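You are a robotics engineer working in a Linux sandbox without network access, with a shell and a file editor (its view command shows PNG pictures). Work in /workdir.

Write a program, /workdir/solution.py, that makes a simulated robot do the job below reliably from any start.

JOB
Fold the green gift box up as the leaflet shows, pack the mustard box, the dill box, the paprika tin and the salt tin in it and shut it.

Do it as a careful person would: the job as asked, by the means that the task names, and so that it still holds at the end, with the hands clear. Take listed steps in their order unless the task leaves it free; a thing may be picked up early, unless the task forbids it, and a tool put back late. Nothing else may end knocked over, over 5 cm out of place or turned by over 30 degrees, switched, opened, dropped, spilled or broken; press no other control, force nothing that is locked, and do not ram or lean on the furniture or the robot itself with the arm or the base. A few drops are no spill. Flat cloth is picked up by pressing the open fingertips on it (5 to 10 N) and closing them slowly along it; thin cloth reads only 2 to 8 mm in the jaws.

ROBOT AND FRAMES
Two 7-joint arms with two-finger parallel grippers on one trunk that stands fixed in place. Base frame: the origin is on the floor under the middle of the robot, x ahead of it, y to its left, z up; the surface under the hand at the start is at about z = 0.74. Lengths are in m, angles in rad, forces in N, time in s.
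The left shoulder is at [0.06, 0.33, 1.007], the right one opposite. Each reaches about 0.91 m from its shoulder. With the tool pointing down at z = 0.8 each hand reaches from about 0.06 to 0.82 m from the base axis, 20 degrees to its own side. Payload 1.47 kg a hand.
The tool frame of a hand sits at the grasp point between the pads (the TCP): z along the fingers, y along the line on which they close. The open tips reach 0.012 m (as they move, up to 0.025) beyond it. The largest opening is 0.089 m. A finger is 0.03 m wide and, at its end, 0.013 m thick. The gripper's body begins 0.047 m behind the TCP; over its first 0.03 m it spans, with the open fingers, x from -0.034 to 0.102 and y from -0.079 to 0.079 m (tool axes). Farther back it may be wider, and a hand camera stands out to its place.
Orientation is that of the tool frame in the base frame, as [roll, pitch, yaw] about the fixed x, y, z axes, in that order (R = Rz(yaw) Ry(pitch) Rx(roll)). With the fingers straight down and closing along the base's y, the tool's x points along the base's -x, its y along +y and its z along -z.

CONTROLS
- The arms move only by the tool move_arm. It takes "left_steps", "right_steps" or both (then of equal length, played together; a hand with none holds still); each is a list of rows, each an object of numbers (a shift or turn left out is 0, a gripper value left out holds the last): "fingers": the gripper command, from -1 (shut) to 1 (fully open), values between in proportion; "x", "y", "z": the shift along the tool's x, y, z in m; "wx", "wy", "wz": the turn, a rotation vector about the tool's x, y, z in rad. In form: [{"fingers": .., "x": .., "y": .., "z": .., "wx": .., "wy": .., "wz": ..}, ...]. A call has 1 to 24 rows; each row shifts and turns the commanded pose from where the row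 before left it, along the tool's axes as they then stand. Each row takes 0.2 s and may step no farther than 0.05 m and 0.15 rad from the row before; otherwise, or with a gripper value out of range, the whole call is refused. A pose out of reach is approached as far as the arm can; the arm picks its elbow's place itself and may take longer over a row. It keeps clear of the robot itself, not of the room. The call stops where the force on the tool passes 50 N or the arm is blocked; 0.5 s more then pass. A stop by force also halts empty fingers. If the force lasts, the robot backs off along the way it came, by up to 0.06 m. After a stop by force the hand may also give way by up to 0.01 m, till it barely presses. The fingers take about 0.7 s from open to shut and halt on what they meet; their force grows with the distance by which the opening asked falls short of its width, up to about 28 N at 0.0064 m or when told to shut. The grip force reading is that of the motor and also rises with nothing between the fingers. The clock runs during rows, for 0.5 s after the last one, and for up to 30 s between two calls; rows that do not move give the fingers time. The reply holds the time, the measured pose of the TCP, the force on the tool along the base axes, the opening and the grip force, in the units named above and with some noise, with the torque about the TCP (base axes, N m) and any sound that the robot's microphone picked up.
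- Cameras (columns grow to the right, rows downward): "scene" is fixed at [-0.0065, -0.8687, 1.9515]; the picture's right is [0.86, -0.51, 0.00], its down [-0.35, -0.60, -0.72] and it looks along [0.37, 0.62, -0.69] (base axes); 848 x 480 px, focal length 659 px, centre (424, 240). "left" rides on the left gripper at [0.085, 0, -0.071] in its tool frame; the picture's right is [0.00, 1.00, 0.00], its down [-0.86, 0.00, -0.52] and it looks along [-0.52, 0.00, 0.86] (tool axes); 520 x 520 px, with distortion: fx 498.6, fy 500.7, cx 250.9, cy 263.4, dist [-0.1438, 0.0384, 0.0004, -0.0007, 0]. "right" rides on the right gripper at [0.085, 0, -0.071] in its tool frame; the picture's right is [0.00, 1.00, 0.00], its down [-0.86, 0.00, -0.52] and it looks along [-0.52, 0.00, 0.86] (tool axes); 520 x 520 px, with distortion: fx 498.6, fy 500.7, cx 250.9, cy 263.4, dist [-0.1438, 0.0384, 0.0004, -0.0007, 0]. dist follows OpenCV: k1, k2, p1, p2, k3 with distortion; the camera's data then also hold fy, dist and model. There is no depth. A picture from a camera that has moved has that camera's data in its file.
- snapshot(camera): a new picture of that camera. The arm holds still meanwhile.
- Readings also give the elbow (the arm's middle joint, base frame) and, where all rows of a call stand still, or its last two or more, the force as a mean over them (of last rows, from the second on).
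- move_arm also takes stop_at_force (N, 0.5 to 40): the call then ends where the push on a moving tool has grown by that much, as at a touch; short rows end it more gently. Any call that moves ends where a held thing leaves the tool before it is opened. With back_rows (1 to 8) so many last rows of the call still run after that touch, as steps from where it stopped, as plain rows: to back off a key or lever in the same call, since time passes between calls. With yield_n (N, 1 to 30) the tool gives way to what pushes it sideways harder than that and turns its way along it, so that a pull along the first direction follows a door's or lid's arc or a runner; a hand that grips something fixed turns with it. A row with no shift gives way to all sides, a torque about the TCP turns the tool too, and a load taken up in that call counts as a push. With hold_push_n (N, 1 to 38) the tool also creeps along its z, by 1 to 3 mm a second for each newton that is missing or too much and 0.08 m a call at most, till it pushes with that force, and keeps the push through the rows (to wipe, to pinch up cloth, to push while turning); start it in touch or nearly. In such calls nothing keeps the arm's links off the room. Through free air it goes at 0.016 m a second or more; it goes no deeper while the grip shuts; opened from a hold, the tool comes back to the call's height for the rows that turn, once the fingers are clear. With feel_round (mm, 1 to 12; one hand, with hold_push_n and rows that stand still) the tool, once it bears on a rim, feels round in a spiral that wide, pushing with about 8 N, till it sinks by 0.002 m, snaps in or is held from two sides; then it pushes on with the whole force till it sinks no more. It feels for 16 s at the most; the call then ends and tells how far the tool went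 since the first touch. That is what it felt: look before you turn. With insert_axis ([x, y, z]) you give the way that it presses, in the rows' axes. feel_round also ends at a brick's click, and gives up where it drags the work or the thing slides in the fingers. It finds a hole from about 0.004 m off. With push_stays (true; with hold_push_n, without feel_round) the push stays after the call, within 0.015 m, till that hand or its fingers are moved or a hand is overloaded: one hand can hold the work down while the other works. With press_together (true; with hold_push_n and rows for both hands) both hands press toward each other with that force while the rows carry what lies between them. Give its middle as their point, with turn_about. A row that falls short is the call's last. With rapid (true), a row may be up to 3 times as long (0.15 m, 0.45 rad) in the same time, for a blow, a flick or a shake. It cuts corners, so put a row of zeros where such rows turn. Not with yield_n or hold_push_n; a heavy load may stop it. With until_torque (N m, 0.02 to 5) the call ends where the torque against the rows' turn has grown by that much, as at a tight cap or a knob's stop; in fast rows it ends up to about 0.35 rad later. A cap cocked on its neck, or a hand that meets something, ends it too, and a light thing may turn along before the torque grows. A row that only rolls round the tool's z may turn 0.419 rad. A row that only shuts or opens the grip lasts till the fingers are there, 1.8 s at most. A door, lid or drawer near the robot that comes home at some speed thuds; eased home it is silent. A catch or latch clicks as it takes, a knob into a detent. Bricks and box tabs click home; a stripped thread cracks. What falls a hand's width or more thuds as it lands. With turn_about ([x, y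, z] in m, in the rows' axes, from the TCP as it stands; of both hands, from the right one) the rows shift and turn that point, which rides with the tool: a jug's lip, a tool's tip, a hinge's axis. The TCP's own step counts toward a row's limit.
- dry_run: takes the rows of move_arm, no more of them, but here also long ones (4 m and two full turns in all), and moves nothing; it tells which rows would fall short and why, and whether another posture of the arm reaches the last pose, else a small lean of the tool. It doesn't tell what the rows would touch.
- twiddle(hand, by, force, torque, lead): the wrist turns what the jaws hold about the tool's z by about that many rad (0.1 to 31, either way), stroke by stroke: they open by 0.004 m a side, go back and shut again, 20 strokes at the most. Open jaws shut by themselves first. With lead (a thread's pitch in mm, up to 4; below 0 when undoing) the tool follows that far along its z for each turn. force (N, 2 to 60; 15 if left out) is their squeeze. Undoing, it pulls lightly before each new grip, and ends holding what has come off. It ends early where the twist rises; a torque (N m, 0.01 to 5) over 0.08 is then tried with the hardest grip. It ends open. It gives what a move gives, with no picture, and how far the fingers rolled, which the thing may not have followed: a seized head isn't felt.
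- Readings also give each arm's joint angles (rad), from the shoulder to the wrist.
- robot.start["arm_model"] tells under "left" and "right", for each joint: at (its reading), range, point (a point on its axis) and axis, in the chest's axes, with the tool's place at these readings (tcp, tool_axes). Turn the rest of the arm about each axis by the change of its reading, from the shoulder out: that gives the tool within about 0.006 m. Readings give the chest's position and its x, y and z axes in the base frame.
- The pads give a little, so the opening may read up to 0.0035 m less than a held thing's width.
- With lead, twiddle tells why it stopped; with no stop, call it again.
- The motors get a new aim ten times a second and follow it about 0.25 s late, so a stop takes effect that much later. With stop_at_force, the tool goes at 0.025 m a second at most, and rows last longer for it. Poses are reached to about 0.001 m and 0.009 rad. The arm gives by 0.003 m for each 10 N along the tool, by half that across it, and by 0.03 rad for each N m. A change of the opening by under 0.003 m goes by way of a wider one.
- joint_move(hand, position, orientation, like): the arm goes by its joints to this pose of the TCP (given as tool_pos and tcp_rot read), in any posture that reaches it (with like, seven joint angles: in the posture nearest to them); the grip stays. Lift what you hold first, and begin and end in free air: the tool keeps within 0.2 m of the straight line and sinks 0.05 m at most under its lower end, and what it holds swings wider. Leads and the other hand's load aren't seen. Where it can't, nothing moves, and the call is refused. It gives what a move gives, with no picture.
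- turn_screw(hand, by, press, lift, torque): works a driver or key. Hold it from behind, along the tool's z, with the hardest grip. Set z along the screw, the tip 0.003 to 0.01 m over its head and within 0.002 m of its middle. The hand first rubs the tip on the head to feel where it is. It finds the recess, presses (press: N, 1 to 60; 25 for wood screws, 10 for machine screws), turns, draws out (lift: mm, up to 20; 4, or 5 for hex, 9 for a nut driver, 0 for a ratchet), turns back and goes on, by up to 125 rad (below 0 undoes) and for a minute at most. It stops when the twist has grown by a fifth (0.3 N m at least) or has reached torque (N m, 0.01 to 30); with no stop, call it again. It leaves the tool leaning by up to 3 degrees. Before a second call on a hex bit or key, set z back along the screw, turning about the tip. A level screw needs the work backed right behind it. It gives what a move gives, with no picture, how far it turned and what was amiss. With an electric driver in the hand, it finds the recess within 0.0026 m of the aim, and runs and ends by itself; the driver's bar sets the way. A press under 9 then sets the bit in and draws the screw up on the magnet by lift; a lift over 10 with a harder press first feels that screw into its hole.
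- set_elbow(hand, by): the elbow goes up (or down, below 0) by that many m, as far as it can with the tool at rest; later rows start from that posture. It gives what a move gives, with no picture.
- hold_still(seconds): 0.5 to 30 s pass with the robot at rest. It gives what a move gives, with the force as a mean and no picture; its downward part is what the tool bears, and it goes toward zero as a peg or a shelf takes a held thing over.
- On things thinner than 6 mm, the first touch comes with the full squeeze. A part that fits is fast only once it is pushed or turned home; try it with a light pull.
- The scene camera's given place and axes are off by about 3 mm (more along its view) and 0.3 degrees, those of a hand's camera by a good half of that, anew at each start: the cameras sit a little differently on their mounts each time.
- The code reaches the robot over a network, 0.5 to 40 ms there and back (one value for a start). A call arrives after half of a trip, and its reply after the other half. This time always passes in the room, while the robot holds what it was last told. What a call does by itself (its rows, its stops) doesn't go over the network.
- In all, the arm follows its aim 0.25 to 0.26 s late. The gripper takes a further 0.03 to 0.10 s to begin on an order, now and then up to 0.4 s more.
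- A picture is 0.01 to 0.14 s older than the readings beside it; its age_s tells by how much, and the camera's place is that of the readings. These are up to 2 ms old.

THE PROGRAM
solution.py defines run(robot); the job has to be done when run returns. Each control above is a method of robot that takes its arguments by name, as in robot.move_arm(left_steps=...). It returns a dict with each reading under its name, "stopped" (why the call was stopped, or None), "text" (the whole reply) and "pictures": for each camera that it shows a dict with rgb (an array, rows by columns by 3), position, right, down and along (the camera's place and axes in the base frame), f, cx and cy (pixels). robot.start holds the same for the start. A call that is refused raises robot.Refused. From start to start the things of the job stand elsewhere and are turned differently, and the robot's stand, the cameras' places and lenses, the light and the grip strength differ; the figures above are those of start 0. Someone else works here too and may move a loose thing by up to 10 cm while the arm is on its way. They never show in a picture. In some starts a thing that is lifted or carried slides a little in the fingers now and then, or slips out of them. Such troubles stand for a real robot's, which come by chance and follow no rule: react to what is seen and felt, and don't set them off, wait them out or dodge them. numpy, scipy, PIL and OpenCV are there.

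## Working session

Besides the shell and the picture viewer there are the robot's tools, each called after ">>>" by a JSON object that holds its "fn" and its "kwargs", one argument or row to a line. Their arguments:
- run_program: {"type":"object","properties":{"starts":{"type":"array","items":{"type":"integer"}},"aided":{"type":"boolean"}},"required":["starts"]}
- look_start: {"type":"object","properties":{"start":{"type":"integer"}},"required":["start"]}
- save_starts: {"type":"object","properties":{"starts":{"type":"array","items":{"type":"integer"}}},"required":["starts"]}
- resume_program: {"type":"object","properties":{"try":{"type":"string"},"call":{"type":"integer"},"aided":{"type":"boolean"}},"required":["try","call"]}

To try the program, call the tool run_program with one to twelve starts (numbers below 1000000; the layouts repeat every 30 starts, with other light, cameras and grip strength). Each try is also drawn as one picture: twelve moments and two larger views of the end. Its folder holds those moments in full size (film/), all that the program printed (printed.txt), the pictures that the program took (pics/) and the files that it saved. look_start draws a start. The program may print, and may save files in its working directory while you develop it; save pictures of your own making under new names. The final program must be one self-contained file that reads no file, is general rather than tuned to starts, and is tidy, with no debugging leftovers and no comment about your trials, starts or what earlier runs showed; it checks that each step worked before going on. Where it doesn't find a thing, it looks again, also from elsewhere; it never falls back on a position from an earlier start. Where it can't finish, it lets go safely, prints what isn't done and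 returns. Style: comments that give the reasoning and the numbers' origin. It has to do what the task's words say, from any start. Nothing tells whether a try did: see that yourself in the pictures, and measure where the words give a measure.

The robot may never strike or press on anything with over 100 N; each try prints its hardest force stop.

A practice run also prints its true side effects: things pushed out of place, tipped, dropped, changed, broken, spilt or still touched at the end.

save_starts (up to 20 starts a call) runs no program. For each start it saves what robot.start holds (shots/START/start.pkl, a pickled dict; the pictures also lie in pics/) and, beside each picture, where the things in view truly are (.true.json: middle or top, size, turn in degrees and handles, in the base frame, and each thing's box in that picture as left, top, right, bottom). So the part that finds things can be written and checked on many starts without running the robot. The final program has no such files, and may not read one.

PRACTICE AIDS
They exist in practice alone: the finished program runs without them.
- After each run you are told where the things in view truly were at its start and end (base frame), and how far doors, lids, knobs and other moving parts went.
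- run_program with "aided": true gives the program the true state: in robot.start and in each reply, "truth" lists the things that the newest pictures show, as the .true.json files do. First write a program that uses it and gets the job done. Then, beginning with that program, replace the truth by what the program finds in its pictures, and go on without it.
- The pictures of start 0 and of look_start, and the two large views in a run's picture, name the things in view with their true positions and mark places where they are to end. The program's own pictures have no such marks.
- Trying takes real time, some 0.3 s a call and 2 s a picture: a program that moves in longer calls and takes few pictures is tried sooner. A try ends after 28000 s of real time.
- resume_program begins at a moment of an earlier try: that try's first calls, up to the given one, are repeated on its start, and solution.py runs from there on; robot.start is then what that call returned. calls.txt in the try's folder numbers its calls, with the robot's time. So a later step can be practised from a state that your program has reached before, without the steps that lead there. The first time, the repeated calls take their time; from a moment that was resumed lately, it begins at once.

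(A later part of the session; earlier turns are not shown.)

```bash
cd /workdir && cat src/y_fixed.py src/z_dev.py && cat dev/mk.sh dev/lg.sh dev/fake.py dev/x4.py dev/x5.py dev/vv.py dev/v0.py dev/data.py
```

```text
FIXED = {'arm_model': {'left': {'at': [0.69482, -0.24417, -0.24295, 2.07485, -0.06039, 1.30463, -2.66634], 'range': [[-3.05433, 3.05433], [-2.02458, 2.05949], [-3.05433, 3.05433], [-0.05236, 3.15905], [-3.05433, 3.05433], [-1.65806, 3.10669], [-3.05433, 3.05433]], 'point': [[0.06, 0.33, 0.0], [0.06, 0.33, 0.0], [0.0056, 0.3753, 0.2843], [0.0517, 0.3534, 0.2966], [0.3658, 0.1972, 0.2811], [0.3658, 0.1972, 0.2811], [0.4334, 0.1624, 0.1841]], 'axis': [[0.0, 0.0, -1.0], [0.6403, 0.7681, 0.0], [0.1857, -0.1548, -0.9703], [0.4422, 0.895, -0.0581], [-0.858, 0.4411, 0.2632], [0.4572, 0.8894, 0.0001], [0.0001, -0.0001, 1.0]], 'slides': [False, False, False, False, False, False, False], 'tcp': [0.4334, 0.1624, 0.0343], 'tool_axes': [[-1.0, -0.0004, 0.0001], [-0.0004, 1.0, 0.0001], [-0.0001, 0.0001, -1.0]]}, 'right': {'at': [1.39557, -0.60493, -0.784, 2.05722, -0.41347, 1.54217, -2.42095], 'range': [[-3.05433, 3.05433], [-2.02458, 2.05949], [-3.05433, 3.05433], [-0.05236, 3.15905], [-3.05433, 3.05433], [-1.65806, 3.10669], [-3.05433, 3.05433]], 'point': [[0.06, -0.33, 0.0], [0.06, -0.33, 0.0], [0.0309, -0.4941, 0.241], [0.0728, -0.4704, 0.2622], [0.352, -0.2665, 0.3233], [0.352, -0.2665, 0.3233], [0.4091, -0.2163, 0.2263]], 'axis': [[0.0, 0.0, 1.0], [-0.9847, 0.1744, 0.0], [-0.0992, -0.5599, 0.8226], [-0.5959, 0.6955, 0.4016], [0.7509, 0.6598, -0.0286], [-0.6601, 0.7512, -0.0001], [0.0001, 0.0, -1.0]], 'slides': [False, False, False, False, False, False, False], 'tcp': [0.4091, -0.2163, 0.0765], 'tool_axes': [[-1.0, -0.0004, -0.0001], [-0.0004, 1.0, 0.0], [0.0001, 0.0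, -1.0]]}}, 'chest position': [-0.0, -0.0, 1.0071], 'chest axes': [[1.0, 0.0004, 0.0], [-0.0004, 1.0, 0.0], [0.0, 0.0, 1.0]]}


import os, time
np.set_printoptions(precision=1, suppress=True, linewidth=170)
START = int(os.getcwd().split('start')[-1]) if 'start' in os.getcwd() else -1
def log(*a):
    with open('log.txt', 'a') as f: print(*a, file=f)
NAMES = {'front wall': 'front', 'back wall': 'back', 'lid': 'lid', 'tuck flap': 'tuck'}
for s_, n_ in ((-1, 'left'), (1, 'right')):
    for a_, b_ in (('front ear', 'front ear'), ('back ear', 'back ear'), ('lid wing', 'wing'), ('outer wall', 'outer'), ('wall top', 'strip'), ('inner wall', 'inner')):
        NAMES[n_ + ' ' + a_] = (b_, s_)
class Spy:
    """passes calls on, collects truth"""
    def __init__(s, robot):
        s.r = robot; s.start = dict(robot.start); s.Refused = robot.Refused; s.truth = {}; s.n = 0
        for k, v in FIXED.items(): s.start.setdefault(k, v)
        s.take(robot.start)
    def take(s, r):
        s.fresh = []
        for t in r.get('truth', []):
            n = t['name'].replace('green gift box ', ''); s.truth[n] = t; s.fresh.append(n)
        for line in r.get('text', '').split('\n'):
            if not re.match(r'(t|chest \w+|(left|right)_(tool_pos|tcp_rot|ft_force|wrist_torque|opening|gripper_force|joint angles|elbow|mean force)):', line) and line.strip():
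                key = re.sub(r'[-\d.]+', '', line)
                if key not in s.__dict__.setdefault('lines', set()) or 'click' in line:
                    s.lines.add(key); log('   TEXT', line[:200], [k for k in r if not k.startswith(('left_', 'right_', 'chest'))] if 'click' in line else '')
        if r.get('stopped') and 'as was asked' not in r['stopped']: log('   STOP', r['stopped'][:80])
        return r
    def __getattr__(s, name):
        def f(**kw):
            s.n += 1
            return s.take(getattr(s.r, name)(**kw))
        return f
class Dev(Job):
    def __init__(s, robot):
        s.spy = Spy(robot); Job.__init__(s, s.spy)
        s.room = [Block(vec(750, 0, 700), np.eye(3), vec(400, 900, 40))]
    def true_box(s, folds=None):
        T = s.spy.truth; b = T['green gift box']
        f = dict(s.box.folds) if s.box else {}
        f.update(folds or {})
        for n in s.spy.fresh:
            if n in NAMES: f[NAMES[n]] = T[n]['now']
        s.box = Box(1000 * b['centre'][0], 1000 * b['centre'][1], b['yaw'], 740., f)
    def note(s, tag, h):
        a = s.arms; B = s.box; T = s.spy.truth; b = T.get('green gift box', {})
        pos = B.from_base(1000 * np.array(b['centre'])) if b else 0
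        I = lambda v: ','.join('%.0f' % (x + 1e-9) for x in v).replace('-0,', '0,')
        log('%d %s %s' % (s.spy.n, tag, h[0]), I(B.from_base(a.tip(h))), 'e', I((a.pose(h).p - a.aim[h].p) @ B.R), 'F', I(a.force(h) @ B.R), 'o%.0f' % a.opening(h), 'H%.0f' % a.force(OTHER[h])[2],
            'box', I([*pos[:2], wrap(b.get('yaw', 0) - B.yaw), b.get('tilt')]),
            s.changes())
    def changes(s):
        T = s.spy.truth; out = []; seen = s.__dict__.setdefault('seen', {})
        for n in T:
            if 'now' in T[n] and abs(T[n]['now'] - seen.get(n, 0)) >= 0.9:
                seen[n] = T[n]['now']; out.append('%s=%.0f' % (''.join(w[0] for w in n.split()), seen[n]))
        return ' '.join(out)
    def snap(s, c): return s.spy.snapshot(camera=c)['pictures'][c]
    def view(s, h, target, towards, lean=20, dist=260):
        """look at a box point with a hand camera"""
        B = s.box; d = B.R @ leaning(towards, lean)      # viewing direction
        for sg in (1, -1):
            x0 = B.R @ unit([*towards, 0]) * sg
            R = axes(d, x0) @ turn(V, 31.2)
            pose = Pose(B.to_base(target) - d * dist - R @ vec(85, 0, -71), R, 89)
            if s.arms.chains[h].solve(pose) is not None: break
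        s.arms.travel(h, pose, s.blocks()); s.snap(h); s.note('view', h)
def run(robot):
    j = Dev(robot)
    try: experiment(j)
    except Failed as e:
        log('FAILED', e)
    j.snap('scene')
#!/bin/bash
# mk.sh experiment.py : dev build
cd /workdir; cat src/[a-h]_*.py src/y_fixed.py src/z_dev.py $1 > solution.py; python -c "import ast;ast.parse(open('solution.py').read())"; date +%T
#!/bin/bash
cd /workdir; n=$(ls runs | tail -1 | cut -c1-3); for d in runs/${n}_*; do echo $d; cut -c1-${1:-170} $d/log.txt; grep -A12 Traceback $d/printed.txt; done; date +%T
# kinematic stand-in for the robot: checks reach and row limits offline
import pickle, numpy as np, cv2, json, glob, os, sys
from scipy.spatial.transform import Rotation as Rot
class Fake:
    class Refused(Exception): pass
    def __init__(s, S, start):
        s.S=S; s.start=pickle.load(open(f'/workdir/shots/{start}/start.pkl','rb')); s.r={k:v for k,v in s.start.items() if k not in('pictures',)}
        T={}
        for f in glob.glob(f'/workdir/shots/{start}/pics/*.true.json'):
            d=json.load(open(f)); d=d if isinstance(d,list) else d.get('things',d)
            for t in d: T[t['name']]=t
        s.start['truth']=list(T.values()); s.T=T
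        s.ch={h:S['Chain'](s.start['arm_model'][h],s.start['chest position'],s.start['chest axes']) for h in('left','right')}
        s.trace=[]; s.hook=None; s.hands=float(os.environ.get("HANDS",12))
    def move_arm(s,left_steps=None,right_steps=None,**kw):
        for h,rows in(('left',left_steps),('right',right_steps)):
            if not rows: continue
            assert len(rows)<=24
            p=np.array(s.r[h+'_tool_pos']);R=Rot.from_euler('xyz',s.r[h+'_tcp_rot']).as_matrix();q=np.array(s.r[h+'_joint angles'])
            for r in rows:
                d=np.array([r.get(k,0) for k in'xyz']);w=np.array([r.get('w'+k,0) for k in'xyz'])
                assert np.linalg.norm(d)<=0.05 and np.linalg.norm(w)<=0.15,(d,w)
                p=p+R@d;R=R@cv2.Rodrigues(w)[0]
                q1=s.ch[h].near(s.S['Pose'](p*1000,R),q)
                if q1 is None: print('  UNREACHABLE',h,p.round(3),q.round(2))
                else:
                    if np.abs(q1-q).max()>1.15: print('  jump',h,p.round(3),(q1-q).round(2))
                    q=q1
                if 'fingers' in r: s.r[h+'_opening']=(r['fingers']+1)*0.0445
                s.r['t']+=0.2
                o='left' if h=='right' else 'right'
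                g=s.S['gap_between'](s.ch[h].balls(q,s.r[h+'_opening']*1000),s.ch[o].balls(np.array(s.r[o+'_joint angles']),s.r[o+'_opening']*1000))
                if g<s.hands: print('  HANDS',h,'t%.0f'%s.r['t'],p.round(3),'gap %.0f'%g)
                if abs(q[6])>2.85: print('  J7',h,'t%.0f'%s.r['t'],q.round(2))
                if s.hook: s.hook(h,p*1000,R,s.r[h+'_opening']*1000,q)
            s.r[h+'_tool_pos']=p;s.r[h+'_tcp_rot']=Rot.from_matrix(R).as_euler('xyz');s.r[h+'_joint angles']=q
            s.r[h+'_ft_force']=[0,0,0]
        s.r['t']+=0.5
        return dict(s.r,stopped=None,text='')
    def hold_still(s,seconds): s.r['t']+=seconds; return dict(s.r,stopped=None,text='')
    def snapshot(s,camera): return dict(pictures={camera:None},text='')
if __name__=='__main__':
    S={}; exec(open('/workdir/solution.py').read(),S); S['log']=print if len(sys.argv)>2 else (lambda *a: print(*a) if a[0]=='FAILED' else 0)
    S['START']=int(sys.argv[1])
    def tb(s,folds=None):
        if s.box is None: b=s.spy.truth['green gift box']; s.box=S['Box'](1000*b['centre'][0],1000*b['centre'][1],b['yaw'],740.,folds)
    S['Dev'].true_box=tb
    f=Fake(S,int(sys.argv[1])); S['run'](f); print('t',f.r['t'])
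def things(j):
    for n in ('mustard box','dill box','paprika tin','salt tin'):
        t=j.spy.truth.get(n)
        if t and n in j.spy.fresh: log('   ', n, j.box.from_base(1000*np.array(t['centre'])), wrap(t['yaw']-j.box.yaw), t['tilt'])
def experiment(j):
    f={'front':87,'back':91,'lid':-37,**{(w+' ear',s):90 for w in('front','back') for s in(-1,1)},**{(w,s):90 for w in('outer','strip','inner') for s in(-1,1)}}
    j.box=Box(542,264,-90,740,f); j.true_box(f)
    j.seat_side(-1); j.true_box()
    j.carry('left', 1, [vec(510,150,-90)]); j.park('left'); j.true_box()
    for (x,y),h,w,slot in (((627,-94),(-41,139),42,(-33,2,12)),((660,-232),(-41,139),42,(33,2,12)),((713,-178),range(0,360,30),46,(-33,2,30)),((574,-148),range(0,360,30),46,(33,2,30))):
        j.pack(vec(x,y,753),h,w,slot); things(j)
    j.true_box(); j.bend_lid_flaps(); j.true_box(); log(j.box.folds)
    j.shut_lid(); j.park('left'); j.park('right'); j.arms.wait(10); j.note('end','left')
    j.view('left', (0,0,30), (0,-1), 20, 300)
import pickle
def view_pose(target, heading, towards, tilt, distance):
    along = leaning(towards, tilt)
    R = axes(along, heading) @ turn(V, 31.2)
    return Pose(target - along * distance - R @ vec(85, 0, -71), R, 89)
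def look(j, hand, target, turns=(0,), distance=420):
    chain = j.arms.chains[hand]; away = unit((target - chain.shoulder) * [1, 1, 0])
    for tilt in (0, 10, 20, 30, 40):
        c = []
        for t in turns:
            pose = view_pose(target, turn(UP, t) @ away, -away, tilt, distance); q = chain.solve(pose)
            if q is not None and chain.strain(q) < 1.2: c.append((chain.strain(q), t, pose, q))
        if c: break
    _, t, pose, q = min(c, key=lambda c: c[0])
    j.arms.travel(hand, pose, j.blocks(), q); log('look', hand, tilt, t, q, j.arms.reading['t'])
    return keep(j, hand)
def keep(j, hand):
    d = j.snap(hand); j.kept.append((hand, d, np.vstack([j.arms.balls(h) for h in OTHER]), dict(j.spy.truth)))
def experiment(j):
    j.kept = []; j.true_box(); T = j.spy.truth
    for c in ('left', 'right', 'scene'): j.kept.append((c, j.spy.start['pictures'][c], np.vstack([j.arms.balls(h) for h in OTHER]), dict(T)))
    mid = j.box.to_base((0, 50, 0))
    try:
        j.park('right')
        look(j, 'left', mid, (110, -110)); look(j, 'left', mid); j.park('left')
        look(j, 'right', mid)
        N = ('mustard box', 'dill box', 'paprika tin', 'salt tin')
        look(j, 'right', vec(640, j.box.y - 420, 744))
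        for n in N:
            p = 1000 * np.array(T[n]['centre']); chain = j.arms.chains['right']
            hs = [T[n]['yaw'], T[n]['yaw'] + 180] if 'box' in n else range(0, 360, 30)
            c = [(chain.strain(q) + 0.02 * abs(l), h, l, pose, q) for l in (0, 15, -15, 30, -30) for h in hs
                 for pose in [backed(thing_grip(p, h, l, 42, 66), 65)] for q in [chain.solve(pose)] if q is not None]
            _, h, l, pose, q = min(c, key=lambda c: c[0])
            j.arms.travel('right', pose, j.blocks(), q); log(n, h, l, q); keep(j, 'right')
    finally:
        pickle.dump(j.kept, open('kept.pkl', 'wb'))
import sys,time; sys.path.insert(0,'/workdir/dev')
from v0 import *
for f in('b_arms','c_vision'): exec(open(f'/workdir/src/{f}.py').read(),S)
globals().update(S)
class R: pass
def overlay(data,P,faces,colour=None,label=''):
    im=cv2.undistort(np.ascontiguousarray(data['rgb'][...,::-1]),P.K,np.array(data.get('dist',np.zeros(5)),float))
    if colour is not None: im=np.dstack([(colour*255).astype(np.uint8)]*3)
    im[P.seen==0]=im[P.seen==0]//2+np.uint8([60,0,60])
    for f in faces: cv2.polylines(im,[np.round(16*P.pixels(f)).astype(np.int32)],True,(0,0,255),1,cv2.LINE_AA,4)
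    cv2.putText(im,label,(4,16),0,0.5,(0,255,255)); return im
import sys; sys.path.insert(0,'/workdir/dev')
import numpy as np, cv2
from data import load
S={}; exec(open('/workdir/src/a_geometry.py').read(),S); globals().update(S)
from scipy.optimize import least_squares
NAMES = {'front wall': 'front', 'back wall': 'back', 'lid': 'lid', 'tuck flap': 'tuck'}
for s_, n_ in ((-1, 'left'), (1, 'right')):
    for a_, b_ in (('front ear', 'front ear'), ('back ear', 'back ear'), ('lid wing', 'wing'), ('outer wall', 'outer'), ('wall top', 'strip'), ('inner wall', 'inner')):
        NAMES[n_ + ' ' + a_] = (b_, s_)
def true_box(T):
    """x,y,yaw refined with the pivots and centres of the parts"""
    b=T['green gift box']; x0=[1000*b['centre'][0],1000*b['centre'][1],b['yaw']]
    P=[];Q=[]
    loc={'front':(0,-87),'back':(0,87),'lid':(0,172.5),'tuck':(0,254.7)}
    for s in(-1,1):
        loc['outer',s]=(s*128.7,0); loc['strip',s]=(s*163,0); loc['inner',s]=(s*196.5,0)
    P=[(0,0)];Q=[x0[:2]]
    for n,t in T.items():
        k=NAMES.get(n.replace('green gift box ',''))
        if k in loc: P.append(loc[k]); Q.append(1000*np.array(t['centre'][:2]))
    P=np.array(P,float);Q=np.array(Q,float)
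    def res(v):
        R=turn(UP,v[2])[:2,:2]; return np.r_[(P@R.T+v[:2]-Q).ravel(),(v[2]-x0[2])]
    r=least_squares(res,x0)
    return Box(*r.x),np.abs(r.fun).max()
if __name__=='__main__':
    for s in range(30):
        st,T=load(s); b,e=true_box(T)
        print(s,'%.0f %.0f %.1f e%.1f'%(b.x,b.y,b.yaw,e),'L',(1000*np.array(st['left_tool_pos'])).round(),'R',(1000*np.array(st['right_tool_pos'])).round(),
          ' '.join('%s(%.0f,%.0f,%.0f)'%(n[0],1000*T[n]['centre'][0],1000*T[n]['centre'][1],T[n]['yaw']) for n in('mustard box','dill box','paprika tin','salt tin') if n in T), sorted(set(n for n in T if 'green' not in n and n not in ('mustard box','dill box','paprika tin','salt tin'))))
import pickle, json, glob, numpy as np, cv2
def load(s):
    st=pickle.load(open(f'/workdir/shots/{s}/start.pkl','rb')); T={}
    for f in glob.glob(f'/workdir/shots/{s}/pics/*.true.json'):
        d=json.load(open(f)); d=d if isinstance(d,list) else d.get('things',d)
        for t in d: T[t['name']]=t
    return st,T
```

View /workdir/start0/pics/000_scene.png

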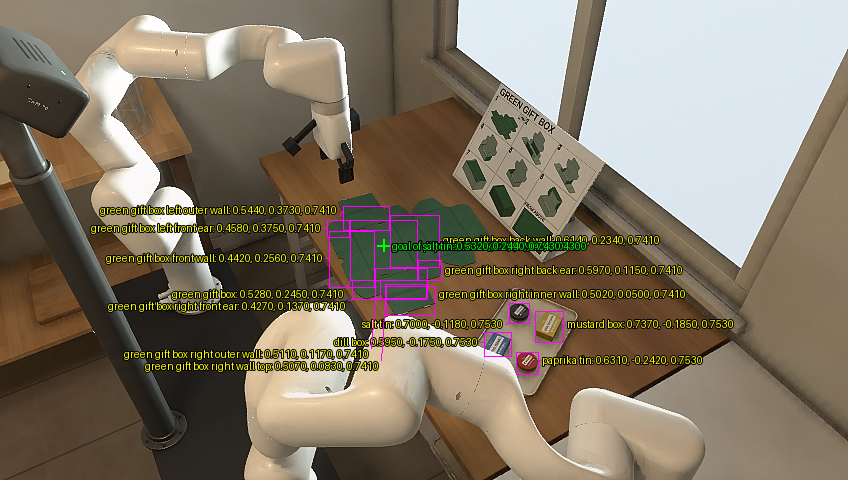

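```bash
cd /workdir && ls dev && python dev/v0.py | cut -c1-220 && for f in dev/x1.py dev/x2.py dev/x3.py; do echo "## $f"; cat $f; done
```

```text
data.py
e2.py
e3.py
e4.py
e5.py
e6.py
e7.py
fake.py
fk.py
hand.py
lg.sh
lib0.py
lib1.py
m.png
mk.sh
model.txt
mont.py
ortho.png
ortho.py
ortho_raw.png
sheet.py
sheet0.png
sheet12.png
sheet18.png
sheet24.png
sheet6.png
src_026
src_vis1
top.py
v0.py
vv.py
x1.py
x2.py
x3.py
x4.py
x5.py
0 528 245 -97.4 e0.5 L [ 412.  210. 1082.] R [ 439. -681.  996.] m(737,-185,-148) d(595,-175,-148) p(631,-242,-157) s(700,-118,-157) ['red napkin']
1 494 258 -69.8 e0.4 L [ 439.  148. 1046.] R [ 444. -238. 1060.] m(482,-303,72) d(596,-218,72) p(525,-191,63) s(553,-330,63) ['seasoning tray']
2 598 139 -124.8 e0.6 L [ 450.  106. 1041.] R [ 398. -236. 1082.] m(549,-161,5) d(672,-232,5) p(669,-156,-4) s(552,-237,-4) ['seasoning tray']
3 586 224 -136.6 e0.4 L [ 454.   92. 1050.] R [ 370. -278. 1076.] m(718,-321,-140) d(577,-332,-140) p(622,-393,-149) s(673,-260,-149) ['seasoning tray']
4 563 -50 47.3 e0.6 L [ 502.   21. 1046.] R [ 492. -448. 1058.] m(688,-418,-125) d(554,-465,-125) p(613,-512,-134) s(628,-371,-134) ['seasoning tray']
5 560 92 -76.7 e0.6 L [ 382.   87. 1076.] R [ 414. -352. 1083.] m(640,-435,131) d(626,-294,131) p(566,-341,122) s(700,-389,122) ['seasoning tray']
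6 594 296 -31.3 e0.5 L [ 425.  182. 1002.] R [ 338. -619. 1045.] m(689,-214,-64) d(665,-354,-64) p(735,-325,-73) s(619,-243,-73) ['red napkin']
7 575 325 -85.8 e0.5 L [ 465.  276. 1020.] R [ 444. -128. 1044.] m(738,-123,160) d(656,-6,160) p(627,-77,151) s(767,-53,151) []
8 590 110 -117.7 e0.6 L [ 382.   85. 1077.] R [ 410. -274. 1065.] m(661,-234,-90) d(579,-350,-90) p(655,-354,-99) s(585,-230,-99) ['seasoning tray']
9 558 166 -75.4 e0.6 L [ 425.  183. 1021.] R [ 418. -198. 1032.] m(634,-146,25) d(774,-172,25) p(746,-102,16) s(663,-217,16) []
10 600 210 -94.2 e0.6 L [ 426.  181. 1019.] R [ 443. -134. 1024.] m(617,-122,25) d(757,-146,25) p(728,-76,16) s(646,-192,16) ['seasoning tray']
11 505 208 -134.7 e0.7 L [ 439.  145. 1033.] R [ 457. -252.  979.] m(683,-314,-172) d(556,-250,-172) p(563,-326,179) s(676,-239,179) ['seasoning tray']
12 547 198 -79.9 e0.6 L [477. 239. 988.] R [ 455. -196.  987.] m(753,-125,-125) d(620,-174,-125) p(680,-220,-134) s(693,-79,-134) []
13 576 347 -110.6 e0.5 L [ 420.  195. 1050.] R [ 442. -137. 1024.] m(523,-257,98) d(590,-132,98) p(514,-138,89) s(599,-251,89) ['seasoning tray']
14 569 252 -97.5 e0.8 L [ 439.  146. 1032.] R [ 419. -196. 1082.] m(683,-102,-46) d(703,-242,-46) p(761,-193,-55) s(625,-152,-55) []
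15 548 232 -103.5 e0.5 L [ 438.  151. 1033.] R [ 510. -168.  982.] m(609,-131,27) d(750,-152,27) p(719,-82,18) s(640,-201,18) ['seasoning tray']
16 526 138 35.3 e0.5 L [ 433.  163. 1041.] R [ 409. -216. 1083.] m(627,-94,-41) d(660,-232,-41) p(713,-178,-50) s(574,-148,-50) []
17 551 143 -107.0 e0.5 L [455.  86. 993.] R [ 403. -227. 1079.] m(567,-270,-16) d(657,-380,-16) p(681,-308,-25) s(543,-342,-25) []
18 587 82 -91.8 e0.5 L [ 463.    4. 1059.] R [ 489. -422. 1026.] m(620,-382,16) d(754,-429,16) p(737,-355,7) s(637,-456,7) ['seasoning tray']
19 498 256 -104.2 e0.4 L [462. 203. 998.] R [ 474. -231. 1012.] m(616,-198,-45) d(639,-338,-45) p(696,-288,-54) s(559,-249,-54) ['seasoning tray']
20 603 130 -89.1 e0.7 L [ 441.  139. 1032.] R [ 434. -312. 1047.] m(643,-224,-13) d(738,-329,-13) p(759,-256,-22) s(623,-297,-22) []
21 582 114 -73.6 e0.4 L [ 390.   31. 1084.] R [ 284. -662. 1050.] m(679,-301,-16) d(768,-412,-16) p(792,-340,-25) s(654,-373,-25) []
22 540 170 -71.9 e0.7 L [ 435.  158. 1024.] R [ 433. -163. 1070.] m(541,-169,20) d(677,-208,20) p(656,-135,11) s(562,-242,11) []
23 554 260 -86.5 e0.5 L [ 444.  131. 1015.] R [ 344. -612. 1057.] m(660,-277,76) d(768,-184,76) p(695,-162,67) s(733,-299,67) []
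24 534 258 -84.4 e0.8 L [562. 195. 973.] R [ 418. -198. 1070.] m(620,-336,115) d(646,-196,115) p(575,-224,106) s(690,-308,106) []
25 598 339 -67.6 e0.4 L [ 375.  272. 1073.] R [ 442. -137. 1010.] m(612,-32,-9) d(713,-132,-9) p(729,-57,-18) s(596,-107,-18) ['seasoning tray']
26 537 115 45.5 e0.7 L [ 447.  120. 1058.] R [ 385. -257. 1060.] m(574,-329,144) d(529,-194,144) p(481,-253,135) s(622,-270,135) ['seasoning tray']
27 559 319 -82.4 e0.5 L [ 376.  270. 1084.] R [ 443. -134. 1029.] m(583,-121,50) d(721,-86,50) p(665,-34,41) s(638,-173,41) ['seasoning tray']
28 493 157 -103.6 e0.5 L [ 389.   51. 1051.] R [ 392. -246. 1083.] m(676,-317,-136) d(535,-338,-136) p(585,-396,-145) s(626,-259,-145) []
29 598 102 -66.0 e0.7 L [631. 203. 981.] R [ 402. -229. 1043.] m(767,-253,-123) d(635,-306,-123) p(697,-350,-132) s(706,-209,-132) []
## dev/x1.py
def experiment(j):
    j.true_box()
    j.raise_front('right', 40, -1, 'left', holder_pose(j.box, -40, 35, (-0.5, 1), 25))
    j.withdraw('left', 100); j.park('left'); j.true_box()
    j.carry('right', 1, [vec(540, 120, 0)]); j.snap('right'); j.snap('scene'); j.true_box()
    j.raise_back(); j.snap('scene'); j.true_box()
    j.crease_back(); j.snap('scene')
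## dev/x2.py
FW, BW = (33, 159) if START == 16 else (34, 156)
def experiment(j):
    j.true_box()
    j.raise_front('right', 40, -1, 'left', holder_pose(j.box, -40, 35, (-0.5, 1), 25))
    j.withdraw('left', 100); j.park('left'); j.true_box()
    j.carry('right', 1, [vec(530, 120, 0)]); j.true_box()
    j.raise_back(); j.true_box()
    j.crease_back(1, [vec(550, 260, 0), vec(550, 260, -90)]); j.true_box()
    j.hold_floor(-1); j.true_box(); j.fold_ears(-1); j.withdraw('right', 100); j.park('right'); j.true_box()
    j.hold_floor(1); j.true_box(); j.fold_ears(1); j.true_box()
    j.raise_side(1); j.true_box(); j.roll_side(1)
## dev/x3.py
def experiment(j):
    arms=j.arms; j.box=Box(526,138,35,740.); j.note('start','right')
    flap = Flap(j.box, -V, WALL, 0, -40, -1)
    flap = Flap(j.box, -V, WALL, 0, 40, -1)
    for p in ((-50, 45), (-38,50), (-25, 54), (-10,54),(0,54), (15, 54), (25, 110)):
        arms.move('right',[flap.finger(*p)],15); j.note(str(p),'right')
    j.withdraw('left', 100); j.park('left'); j.true_box()
    j.carry('right', 1, [vec(530, 120, 0)]); j.true_box()
    j.raise_back()
```

```bash
cd /workdir && ls runs | tail -20 && cut -c1-150 runs/021_start16/log.txt | head -60
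```

```text
017_start16
018_start16
019_start16
020_start16
020_start46
021_start16
021_start46
022_start16
023_start16
024_start16
025_start16
026_start16
027_start34
027_start37
027_start39
027_start42
027_start43
027_start51
027_start55
027_start59
8 held l -33,21,9 e 0,0,26 F -6,8,26 o0 H0 box 0,-1,0,0 
10 table r 40,-140,0 e 0,0,0 F 0,1,0 o0 H29 box 0,-1,0,0 
11 edge r 40,-133,0 e 0,-8,0 F 1,-8,0 o0 H29 box 2,-1,0,0 
12 arc r 40,-132,11 e 0,-11,1 F 2,-12,-2 o0 H29 box 2,-1,1,0 fw=11
13 arc r 40,-126,29 e 0,-11,4 F 3,-12,1 o0 H30 box 2,-1,1,0 fw=28
15 edge2 r 39,-133,5 e 0,-5,0 F 0,-5,0 o0 H29 box 2,-1,1,0 fw=8
16 arc r 39,-129,20 e 0,-8,3 F 1,-9,1 o0 H30 box 2,-1,1,0 fw=23
17 arc r 39,-120,36 e 0,-8,6 F -1,-11,3 o0 H28 box 2,-1,1,0 fw=40
18 90 r 40,-72,49 e 0,0,0 F 2,-4,-2 o0 H31 box 2,0,1,0 fw=90
19 135 r 39,-37,39 e -1,0,2 F 0,-3,2 o0 H30 box 2,0,1,0 fw=133
21 deeper r 41,-7,35 e 1,3,11 F -6,-2,12 o0 H30 box 2,0,1,0 lfe=-28 fw=147 rfe=-28
22 149 r 42,-6,34 e 1,3,10 F -5,-1,11 o0 H30 box 2,0,2,0 lfe=-34 fw=148 rfe=-34
23 rest r 39,-39,112 e 0,1,1 F 0,-1,0 o0 H31 box 2,0,2,0 lfe=-16 fw=87 rfe=-16
29 grip 2.9 r -1,-55,31 e 0,1,0 F 0,0,-0 o3 H0 box 1,2,0,0 fw=90
32 carried r 0,-57,101 e 0,-1,0 F 0,1,-0 o45 H1 box 1,2,0,0 fw=87
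37 held r 1,10,9 e 0,0,18 F -6,-5,18 o0 H-0 box 1,1,0,0 
39 table l -1,304,0 e 0,0,0 F 0,-1,-0 o46 H20 box 2,2,0,0 
40 edge l 0,301,0 e 0,3,0 F 0,3,1 o46 H20 box 2,2,0,0 
41 tilt l -1,300,10 e 0,2,0 F -2,2,-0 o46 H21 box 2,2,0,0 bw=2 l=2
42 over l 4,300,4 e 0,3,0 F 1,3,-0 o46 H20 box 2,2,0,0 
43 lean l 4,281,16 e 0,2,0 F 0,2,0 o46 H20 box 2,1,0,0 bw=6 l=6 tf=2
44 under l -1,263,18 e 0,0,0 F 0,0,-0 o46 H19 box 2,1,0,0 bw=7
45 top l 2,51,184 e 2,1,0 F -1,1,0 o46 H20 box 3,1,0,0 bw=88 l=10 tf=3
46 rest l -1,270,148 e -1,-1,0 F 0,1,0 o46 H18 box 3,1,0,0 bw=38 l=1 tf=1
51 grip 3.4 l -2,180,98 e -1,0,-0 F 0,0,0 o3 H-0 box 0,0,0,0 tf=0
52 upright l 1,56,161 e 1,0,1 F 1,0,1 o3 H1 box 3,-14,0,2 bw=78 l=9 tf=1
53 carried l 0,57,159 e 0,0,-0 F 0,-1,0 o3 H-0 box 2,-13,0,1 bw=79
54 walk l -1,-70,125 e -1,0,2 F -1,1,3 o3 H-0 box 1,-29,0,0 bw=126 l=4 fw=86 tf=-1
55 walk l 0,-30,136 e 0,4,15 F -2,-3,23 o3 H-0 box 1,-26,0,0 lbe=-5 bw=140 l=-41 rbe=-5 tf=-2
56 deeper l 0,-30,133 e 0,3,17 F -2,-4,25 o3 H-0 box 1,-26,0,0 lbe=-12 bw=143 l=-46 rbe=-12
57 deeper l 0,-30,131 e 0,4,17 F -2,-6,28 o3 H0 box 1,-26,0,0 lbe=-20 bw=146 l=-50 rbe=-20 tf=-0
58 deeper l 0,-31,129 e 0,3,17 F -2,-5,27 o3 H0 box 1,-25,0,0 lbe=-27 bw=148 l=-52 rbe=-27
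59 deeper l 0,-31,127 e 0,3,18 F -2,-5,28 o3 H0 box 1,-25,0,0 lbe=-32 bw=150 l=-55 rbe=-32 tf=1
60 deeper l 0,-30,125 e 0,4,18 F -2,-6,30 o3 H-0 box 1,-25,0,0 lbe=-41 bw=153 l=-58 rbe=-41
61 deeper l 0,-31,121 e 0,3,16 F -1,-6,27 o3 H0 box 1,-25,0,0 lbe=-54 bw=156 l=-62 rbe=-54
62 deeper l 0,-32,116 e 0,2,13 F -2,-6,23 o3 H-0 box 1,-25,0,0 lbe=-72 bw=161 l=-68 rbe=-72 tf=2
63 top l 0,-32,114 e 0,2,11 F -1,-6,21 o3 H0 box 1,-25,0,0 lbe=-78 rbe=-78
64 walk l 1,57,156 e 0,1,1 F -1,0,-1 o3 H-0 box 2,-14,0,2 lbe=-43 bw=100 l=-30 rbe=-43 tf=0
64 back l 1,57,156 e 0,1,1 F -1,0,-1 o3 H-0 box 2,-14,0,2 
66 rest l 0,107,233 e 0,-1,-0 F 0,-1,-0 o89 H-0 box 2,11,0,0 bw=93 l=-31
70 held r 35,-2,7 e 0,0,22 F 6,-6,22 o0 H-0 box -2,2,0,0 bw=92
73 ear 75 l -113,-45,22 e -1,0,0 F -1,-1,-0 o38 H28 box -1,2,0,0 lfe=76 fw=91
75 ear 153 l -70,-48,22 e 0,0,0 F -1,0,-0 o19 H28 box -1,2,0,0 lfe=154 fw=87
76 ear rest l -169,-49,39 e 0,0,0 F 1,0,-1 o19 H26 box -2,3,0,0 lfe=88 fw=84
78 ear 75 l -111,46,22 e 1,0,-0 F 0,0,1 o38 H26 box -2,3,0,0 lbe=81
80 ear 153 l -70,50,21 e 0,1,-1 F -1,2,0 o20 H26 box -2,2,0,0 lbe=153 bw=91
82 ear rest l -168,48,39 e 1,0,0 F 0,0,-1 o19 H28 box -3,1,1,0 lbe=87 bw=90
88 held l -39,0,7 e 0,0,25 F 1,-10,25 o0 H0 box 0,1,0,0 l=-36
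91 ear 75 r 113,-45,22 e 1,0,-0 F 1,0,-1 o38 H27 box 0,1,0,0 fw=91 rfe=75
93 ear 153 r 70,-49,22 e 0,0,-0 F -1,0,-1 o20 H27 box 0,1,0,0 fw=89 rfe=152
94 ear rest r 169,-48,38 e 0,0,0 F 0,0,1 o19 H26 box 0,1,0,0 rfe=86
96 ear 75 r 117,46,23 e 5,1,1 F 5,0,2 o42 H29 box -2,5,2,0 bw=70 rbe=39
99 ear 153 r 69,48,23 e -1,0,1 F 1,-2,0 o18 H28 box -5,9,4,0 bw=63 rbe=142
100 ear rest r 168,48,40 e 0,0,1 F 1,0,-0 o18 H29 box -5,9,4,0 bw=69 rbe=80
104 table r 251,0,0 e 0,0,0 F 0,1,-1 o45 H28 box 0,0,0,0 
105 edge r 245,0,0 e 3,0,0 F 3,-1,1 o45 H28 box 0,0,0,0 
106 tilt r 244,1,9 e 3,0,0 F 3,1,0 o45 H28 box 0,0,0,0 row=4 rwt=3 riw=3
107 over r 245,-4,3 e 5,0,0 F 5,0,0 o45 H28 box 0,0,0,0 row=3 rwt=4 riw=4
108 lean r 223,-3,17 e 0,0,0 F 0,0,-1 o45 H28 box 0,0,0,0 row=11 rwt=7 riw=7
109 under r 208,1,17 e 0,0,0 F 2,0,-0 o45 H29 box 0,0,0,0 row=12
```

```bash
cd /workdir && ls runs/026_start16 runs/026_start16/pics runs/024_start16/pics runs/021_start16/pics | head -80; cat dev/mont.py; cut -c1-150 runs/026_start16/log.txt | head -70
```

```text
runs/021_start16/pics:
000_left.json
000_left.png
000_right.json
000_right.png
000_scene.json
000_scene.png
148_right.json
148_right.png
150_right.json
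150_right.png
153_right.json
153_right.png
156_right.json
156_right.png
157_scene.json
157_scene.png

runs/024_start16/pics:
162_right.json
162_right.png
166_right.json
166_right.png
169_right.json
169_right.png
172_right.json
172_right.png
195_left.json
195_left.png
198_left.json
198_left.png
202_left.json
202_left.png
205_left.json
205_left.png
209_left.json
209_left.png
210_scene.json
210_scene.png

runs/026_start16:
calls.txt
film
film.png
log.txt
pics
printed.txt
solution.py

runs/026_start16/pics:
314_right.json
314_right.png
316_right.json
316_right.png
318_right.json
318_right.png
329_left.json
329_left.png
330_scene.json
330_scene.png
import sys,cv2,numpy as np
# usage: mont.py out cols scale files...
out,cols,sc=sys.argv[1],int(sys.argv[2]),float(sys.argv[3])
ims=[]
for f in sys.argv[4:]:
    im=cv2.imread(f); im=cv2.resize(im,None,fx=sc,fy=sc,interpolation=cv2.INTER_CUBIC if sc>1 else cv2.INTER_AREA)
    cv2.putText(im,f.split('/')[-1][:-4],(4,16),0,0.5,(0,255,255),1); ims.append(im)
H=max(i.shape[0] for i in ims);W=max(i.shape[1] for i in ims)
ims=[cv2.copyMakeBorder(i,0,H-i.shape[0],0,W-i.shape[1],0) for i in ims]
while len(ims)%cols: ims.append(np.zeros_like(ims[0]))
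cv2.imwrite(out,np.vstack([np.hstack(ims[i:i+cols]) for i in range(0,len(ims),cols)]))
   TEXT left joints allow a turn about the tool's z of: [4.189, -3.84] 
   TEXT heard: click, click ['stopped', 'text', 't', "left joints allow a turn about the tool's z of", 'heard', 'truth', 'pictures']
3 press l -92,1,64 e 0,0,10 F 0,-3,10 o0 H0 box 0,1,0,0 fw=87 l=-37 lwt=81 rwt=80 liw=98 low=90 row=90 lbe=90 bw=91
4 pressed l -92,-2,127 e 0,0,0 F 0,1,1 o0 H-0 box 0,1,0,0 
7 grip 2.8 l -1,-57,30 e 0,0,0 F 0,0,0 o3 H0 box 0,0,0,0 fw=90
10 carried l 1,-55,101 e 0,1,-0 F 0,-1,0 o45 H0 box 1,1,0,0 
   TEXT right joints allow a turn about the tool's z of: [2.443, -4.538] 
14 grip 41.8 h-41 l0 r 244,116,9 e 0,0,-0 F 0,0,0 o42 H0 box 0,0,0,0 
18 over r -32,0,12 e 0,-1,-0 F 0,1,1 o42 H0 box -2,0,1,0 
   TEXT stopped in row 4 (right hand): the force on the tool changed by as much as was asked; the commanded pose now lies on the row's line, as far al
19 down r -34,2,8 e 0,0,0 F 0,0,-1 o42 H0 box -4,0,0,0 
21 packed r -33,3,94 e 0,1,0 F 0,1,-0 o48 H0 box -7,0,0,0 
    mustard box [-36.   2.  12.] -90.0 0
    dill box [381. 149.  13.] 49.0 0
    paprika tin [327. 202.  13.] 40.0 0
    salt tin [297.  63.  13.] 40.0 0
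25 grip 41.2 h-41 l0 r 381,149,10 e 0,0,0 F 0,0,0 o41 H-0 box -7,0,0,0 
29 over r 31,3,18 e -2,1,5 F 0,-2,9 o41 H-0 box -7,1,0,0 rwt=83
30 down r 32,3,19 e 0,0,0 F 0,-1,3 o41 H0 box -7,1,0,0 rwt=85
32 packed r 35,3,104 e 3,0,-1 F 0,0,-2 o48 H0 box -7,1,0,0 
    mustard box [-36.   3.  12.] -90.0 0
    dill box [31.  4. 12.] -91.0 0
    paprika tin [327. 202.  13.] 40.0 0
    salt tin [297.  63.  13.] 40.0 0
36 grip 45.9 h0 l0 r 328,201,8 e 0,0,-1 F 0,0,0 o46 H-0 box -7,1,0,0 
41 over r -33,2,32 e 0,0,1 F 0,0,-1 o46 H0 box -7,1,0,0 
42 down r -33,2,25 e 0,0,0 F 0,0,0 o46 H0 box -7,1,0,0 
44 packed r -32,2,110 e 0,0,-0 F 1,1,-0 o52 H-0 box -7,1,0,0 
    mustard box [-36.   3.  12.] -90.0 0
    dill box [31.  4. 12.] -91.0 0
    paprika tin [-33.   2.  30.] -140.0 0
    salt tin [297.  63.  13.] 40.0 0
48 grip 45.7 h30 l0 r 299,62,9 e 1,0,0 F 0,0,0 o46 H-0 box -7,1,0,0 
52 over r 33,1,31 e 0,0,0 F 1,0,-1 o46 H0 box -7,1,0,0 
53 down r 32,3,26 e 0,0,0 F 0,1,0 o46 H-0 box -7,1,0,0 
55 packed r 33,1,113 e 0,-1,0 F 1,-1,-1 o52 H0 box -7,1,0,0 
    mustard box [-36.   3.  12.] -90.0 0
    dill box [31.  4. 12.] -91.0 0
    paprika tin [-33.   2.  30.] -140.0 0
    salt tin [33.  2. 30.] -170.0 0
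59 grip 3.0 r 72,95,114 e 0,0,-0 F 0,0,0 o3 H0 box 0,0,0,0 
60 upright r 76,56,129 e 0,0,1 F 0,0,-0 o3 H0 box 3,1,0,1 l=-2
63 wing 75 l -103,44,129 e -1,-1,0 F -2,2,-1 o38 H-1 box 8,-3,3,1 llw=59 rlw=4
   TEXT stopped in row 9 (left hand): the held thing left the tool; the commanded pose is now the measured one 
   STOP stopped in row 9 (left hand): the held thing left the tool; the commanded pose i
65 wing 160 l -63,52,128 e 0,0,-0 F -1,-1,0 o11 H-0 box 3,1,0,1 llw=161 rlw=-0
66 wing pinched l -63,55,129 e -1,0,0 F -3,-2,-0 o6 H-1 box 3,1,0,1 llw=172
71 wing 75 r 103,46,128 e 1,0,-0 F 2,2,-2 o38 H1 box 1,-1,-1,1 l=-3 rlw=66
72 wing 160 r 62,53,129 e 0,0,-0 F 0,1,1 o10 H0 box 4,0,0,1 rlw=168
73 wing pinched r 63,55,128 e 0,0,-1 F 0,0,2 o7 H0 box 3,0,0,0 rlw=172
74 opened l -63,39,129 e 0,0,0 F -1,0,-0 o89 H1 box 4,0,-1,0 l=-2 llw=104
75 left lid l -169,39,158 e 0,0,0 F 0,0,-0 o89 H-0 box 4,0,-1,0 
79 tuck l -14,31,171 e 1,1,4 F 0,1,4 o0 H0 box 4,-1,0,0 tf=105
84 forward r 63,13,112 e 0,0,-0 F 0,0,1 o7 H0 box 4,0,0,0 l=38 tf=60
85 back r 63,41,125 e 1,1,-1 F 0,1,2 o7 H-0 box 4,2,-1,0 l=11
86 opened r 63,25,123 e 0,0,0 F 0,0,-0 o89 H0 box 3,2,0,0 l=6 rlw=104
87 left lid r 169,21,151 e 0,1,0 F 0,0,1 o89 H-0 box 3,2,0,0 
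{'front': 89.5, 'back': 91.3, 'lid': 6.2, ('front ear', -1): 90, ('front ear', 1): 90, ('back ear', -1): 89.5, ('back ear', 1): 90, ('outer', -1): 89.
91 stop r -7,72,39 e 0,0,-1 F 0,1,1 o0 H1 box 0,-1,0,0 
94 closing l 0,-16,123 e 0,-3,1 F 0,0,2 o56 H-0 box 0,-1,0,0 l=44 tf=90
   TEXT taken 
96 closing l 1,-19,100 e 1,-4,0 F 1,-3,2 o57 H0 box 0,1,0,0 l=59 tf=110
98 closing l 1,-24,86 e 1,-3,1 F 0,-3,3 o57 H0 box 0,1,0,0 l=66 tf=104
100 pressed l 1,-51,72 e 1,-1,2 F 0,2,4 o89 H1 box 0,-2,0,0 l=81 tf=98
101 flush l 1,-52,61 e 1,-2,2 F -1,1,2 o89 H1 box 0,-2,0,0 l=91 tf=89
102 shut l 1,-51,141 e 1,0,1 F 0,0,-0 o89 H-1 box 0,-2,0,0 
106 end l -246,-114,277 e 1,0,-0 F 0,0,-0 o89 H0 box 0,-2,0,0 
109 view l 0,-36,214 e 0,0,0 F 0,-1,0 o89 H0 box 0,-2,0,0 riw=95
```

```bash
cd /workdir && python dev/mont.py dev/m.png 3 1 runs/024_start16/pics/{172_right,205_left,209_left}.png runs/026_start16/pics/{314_right,318_right,329_left}.png
```

```text
(no output)
```

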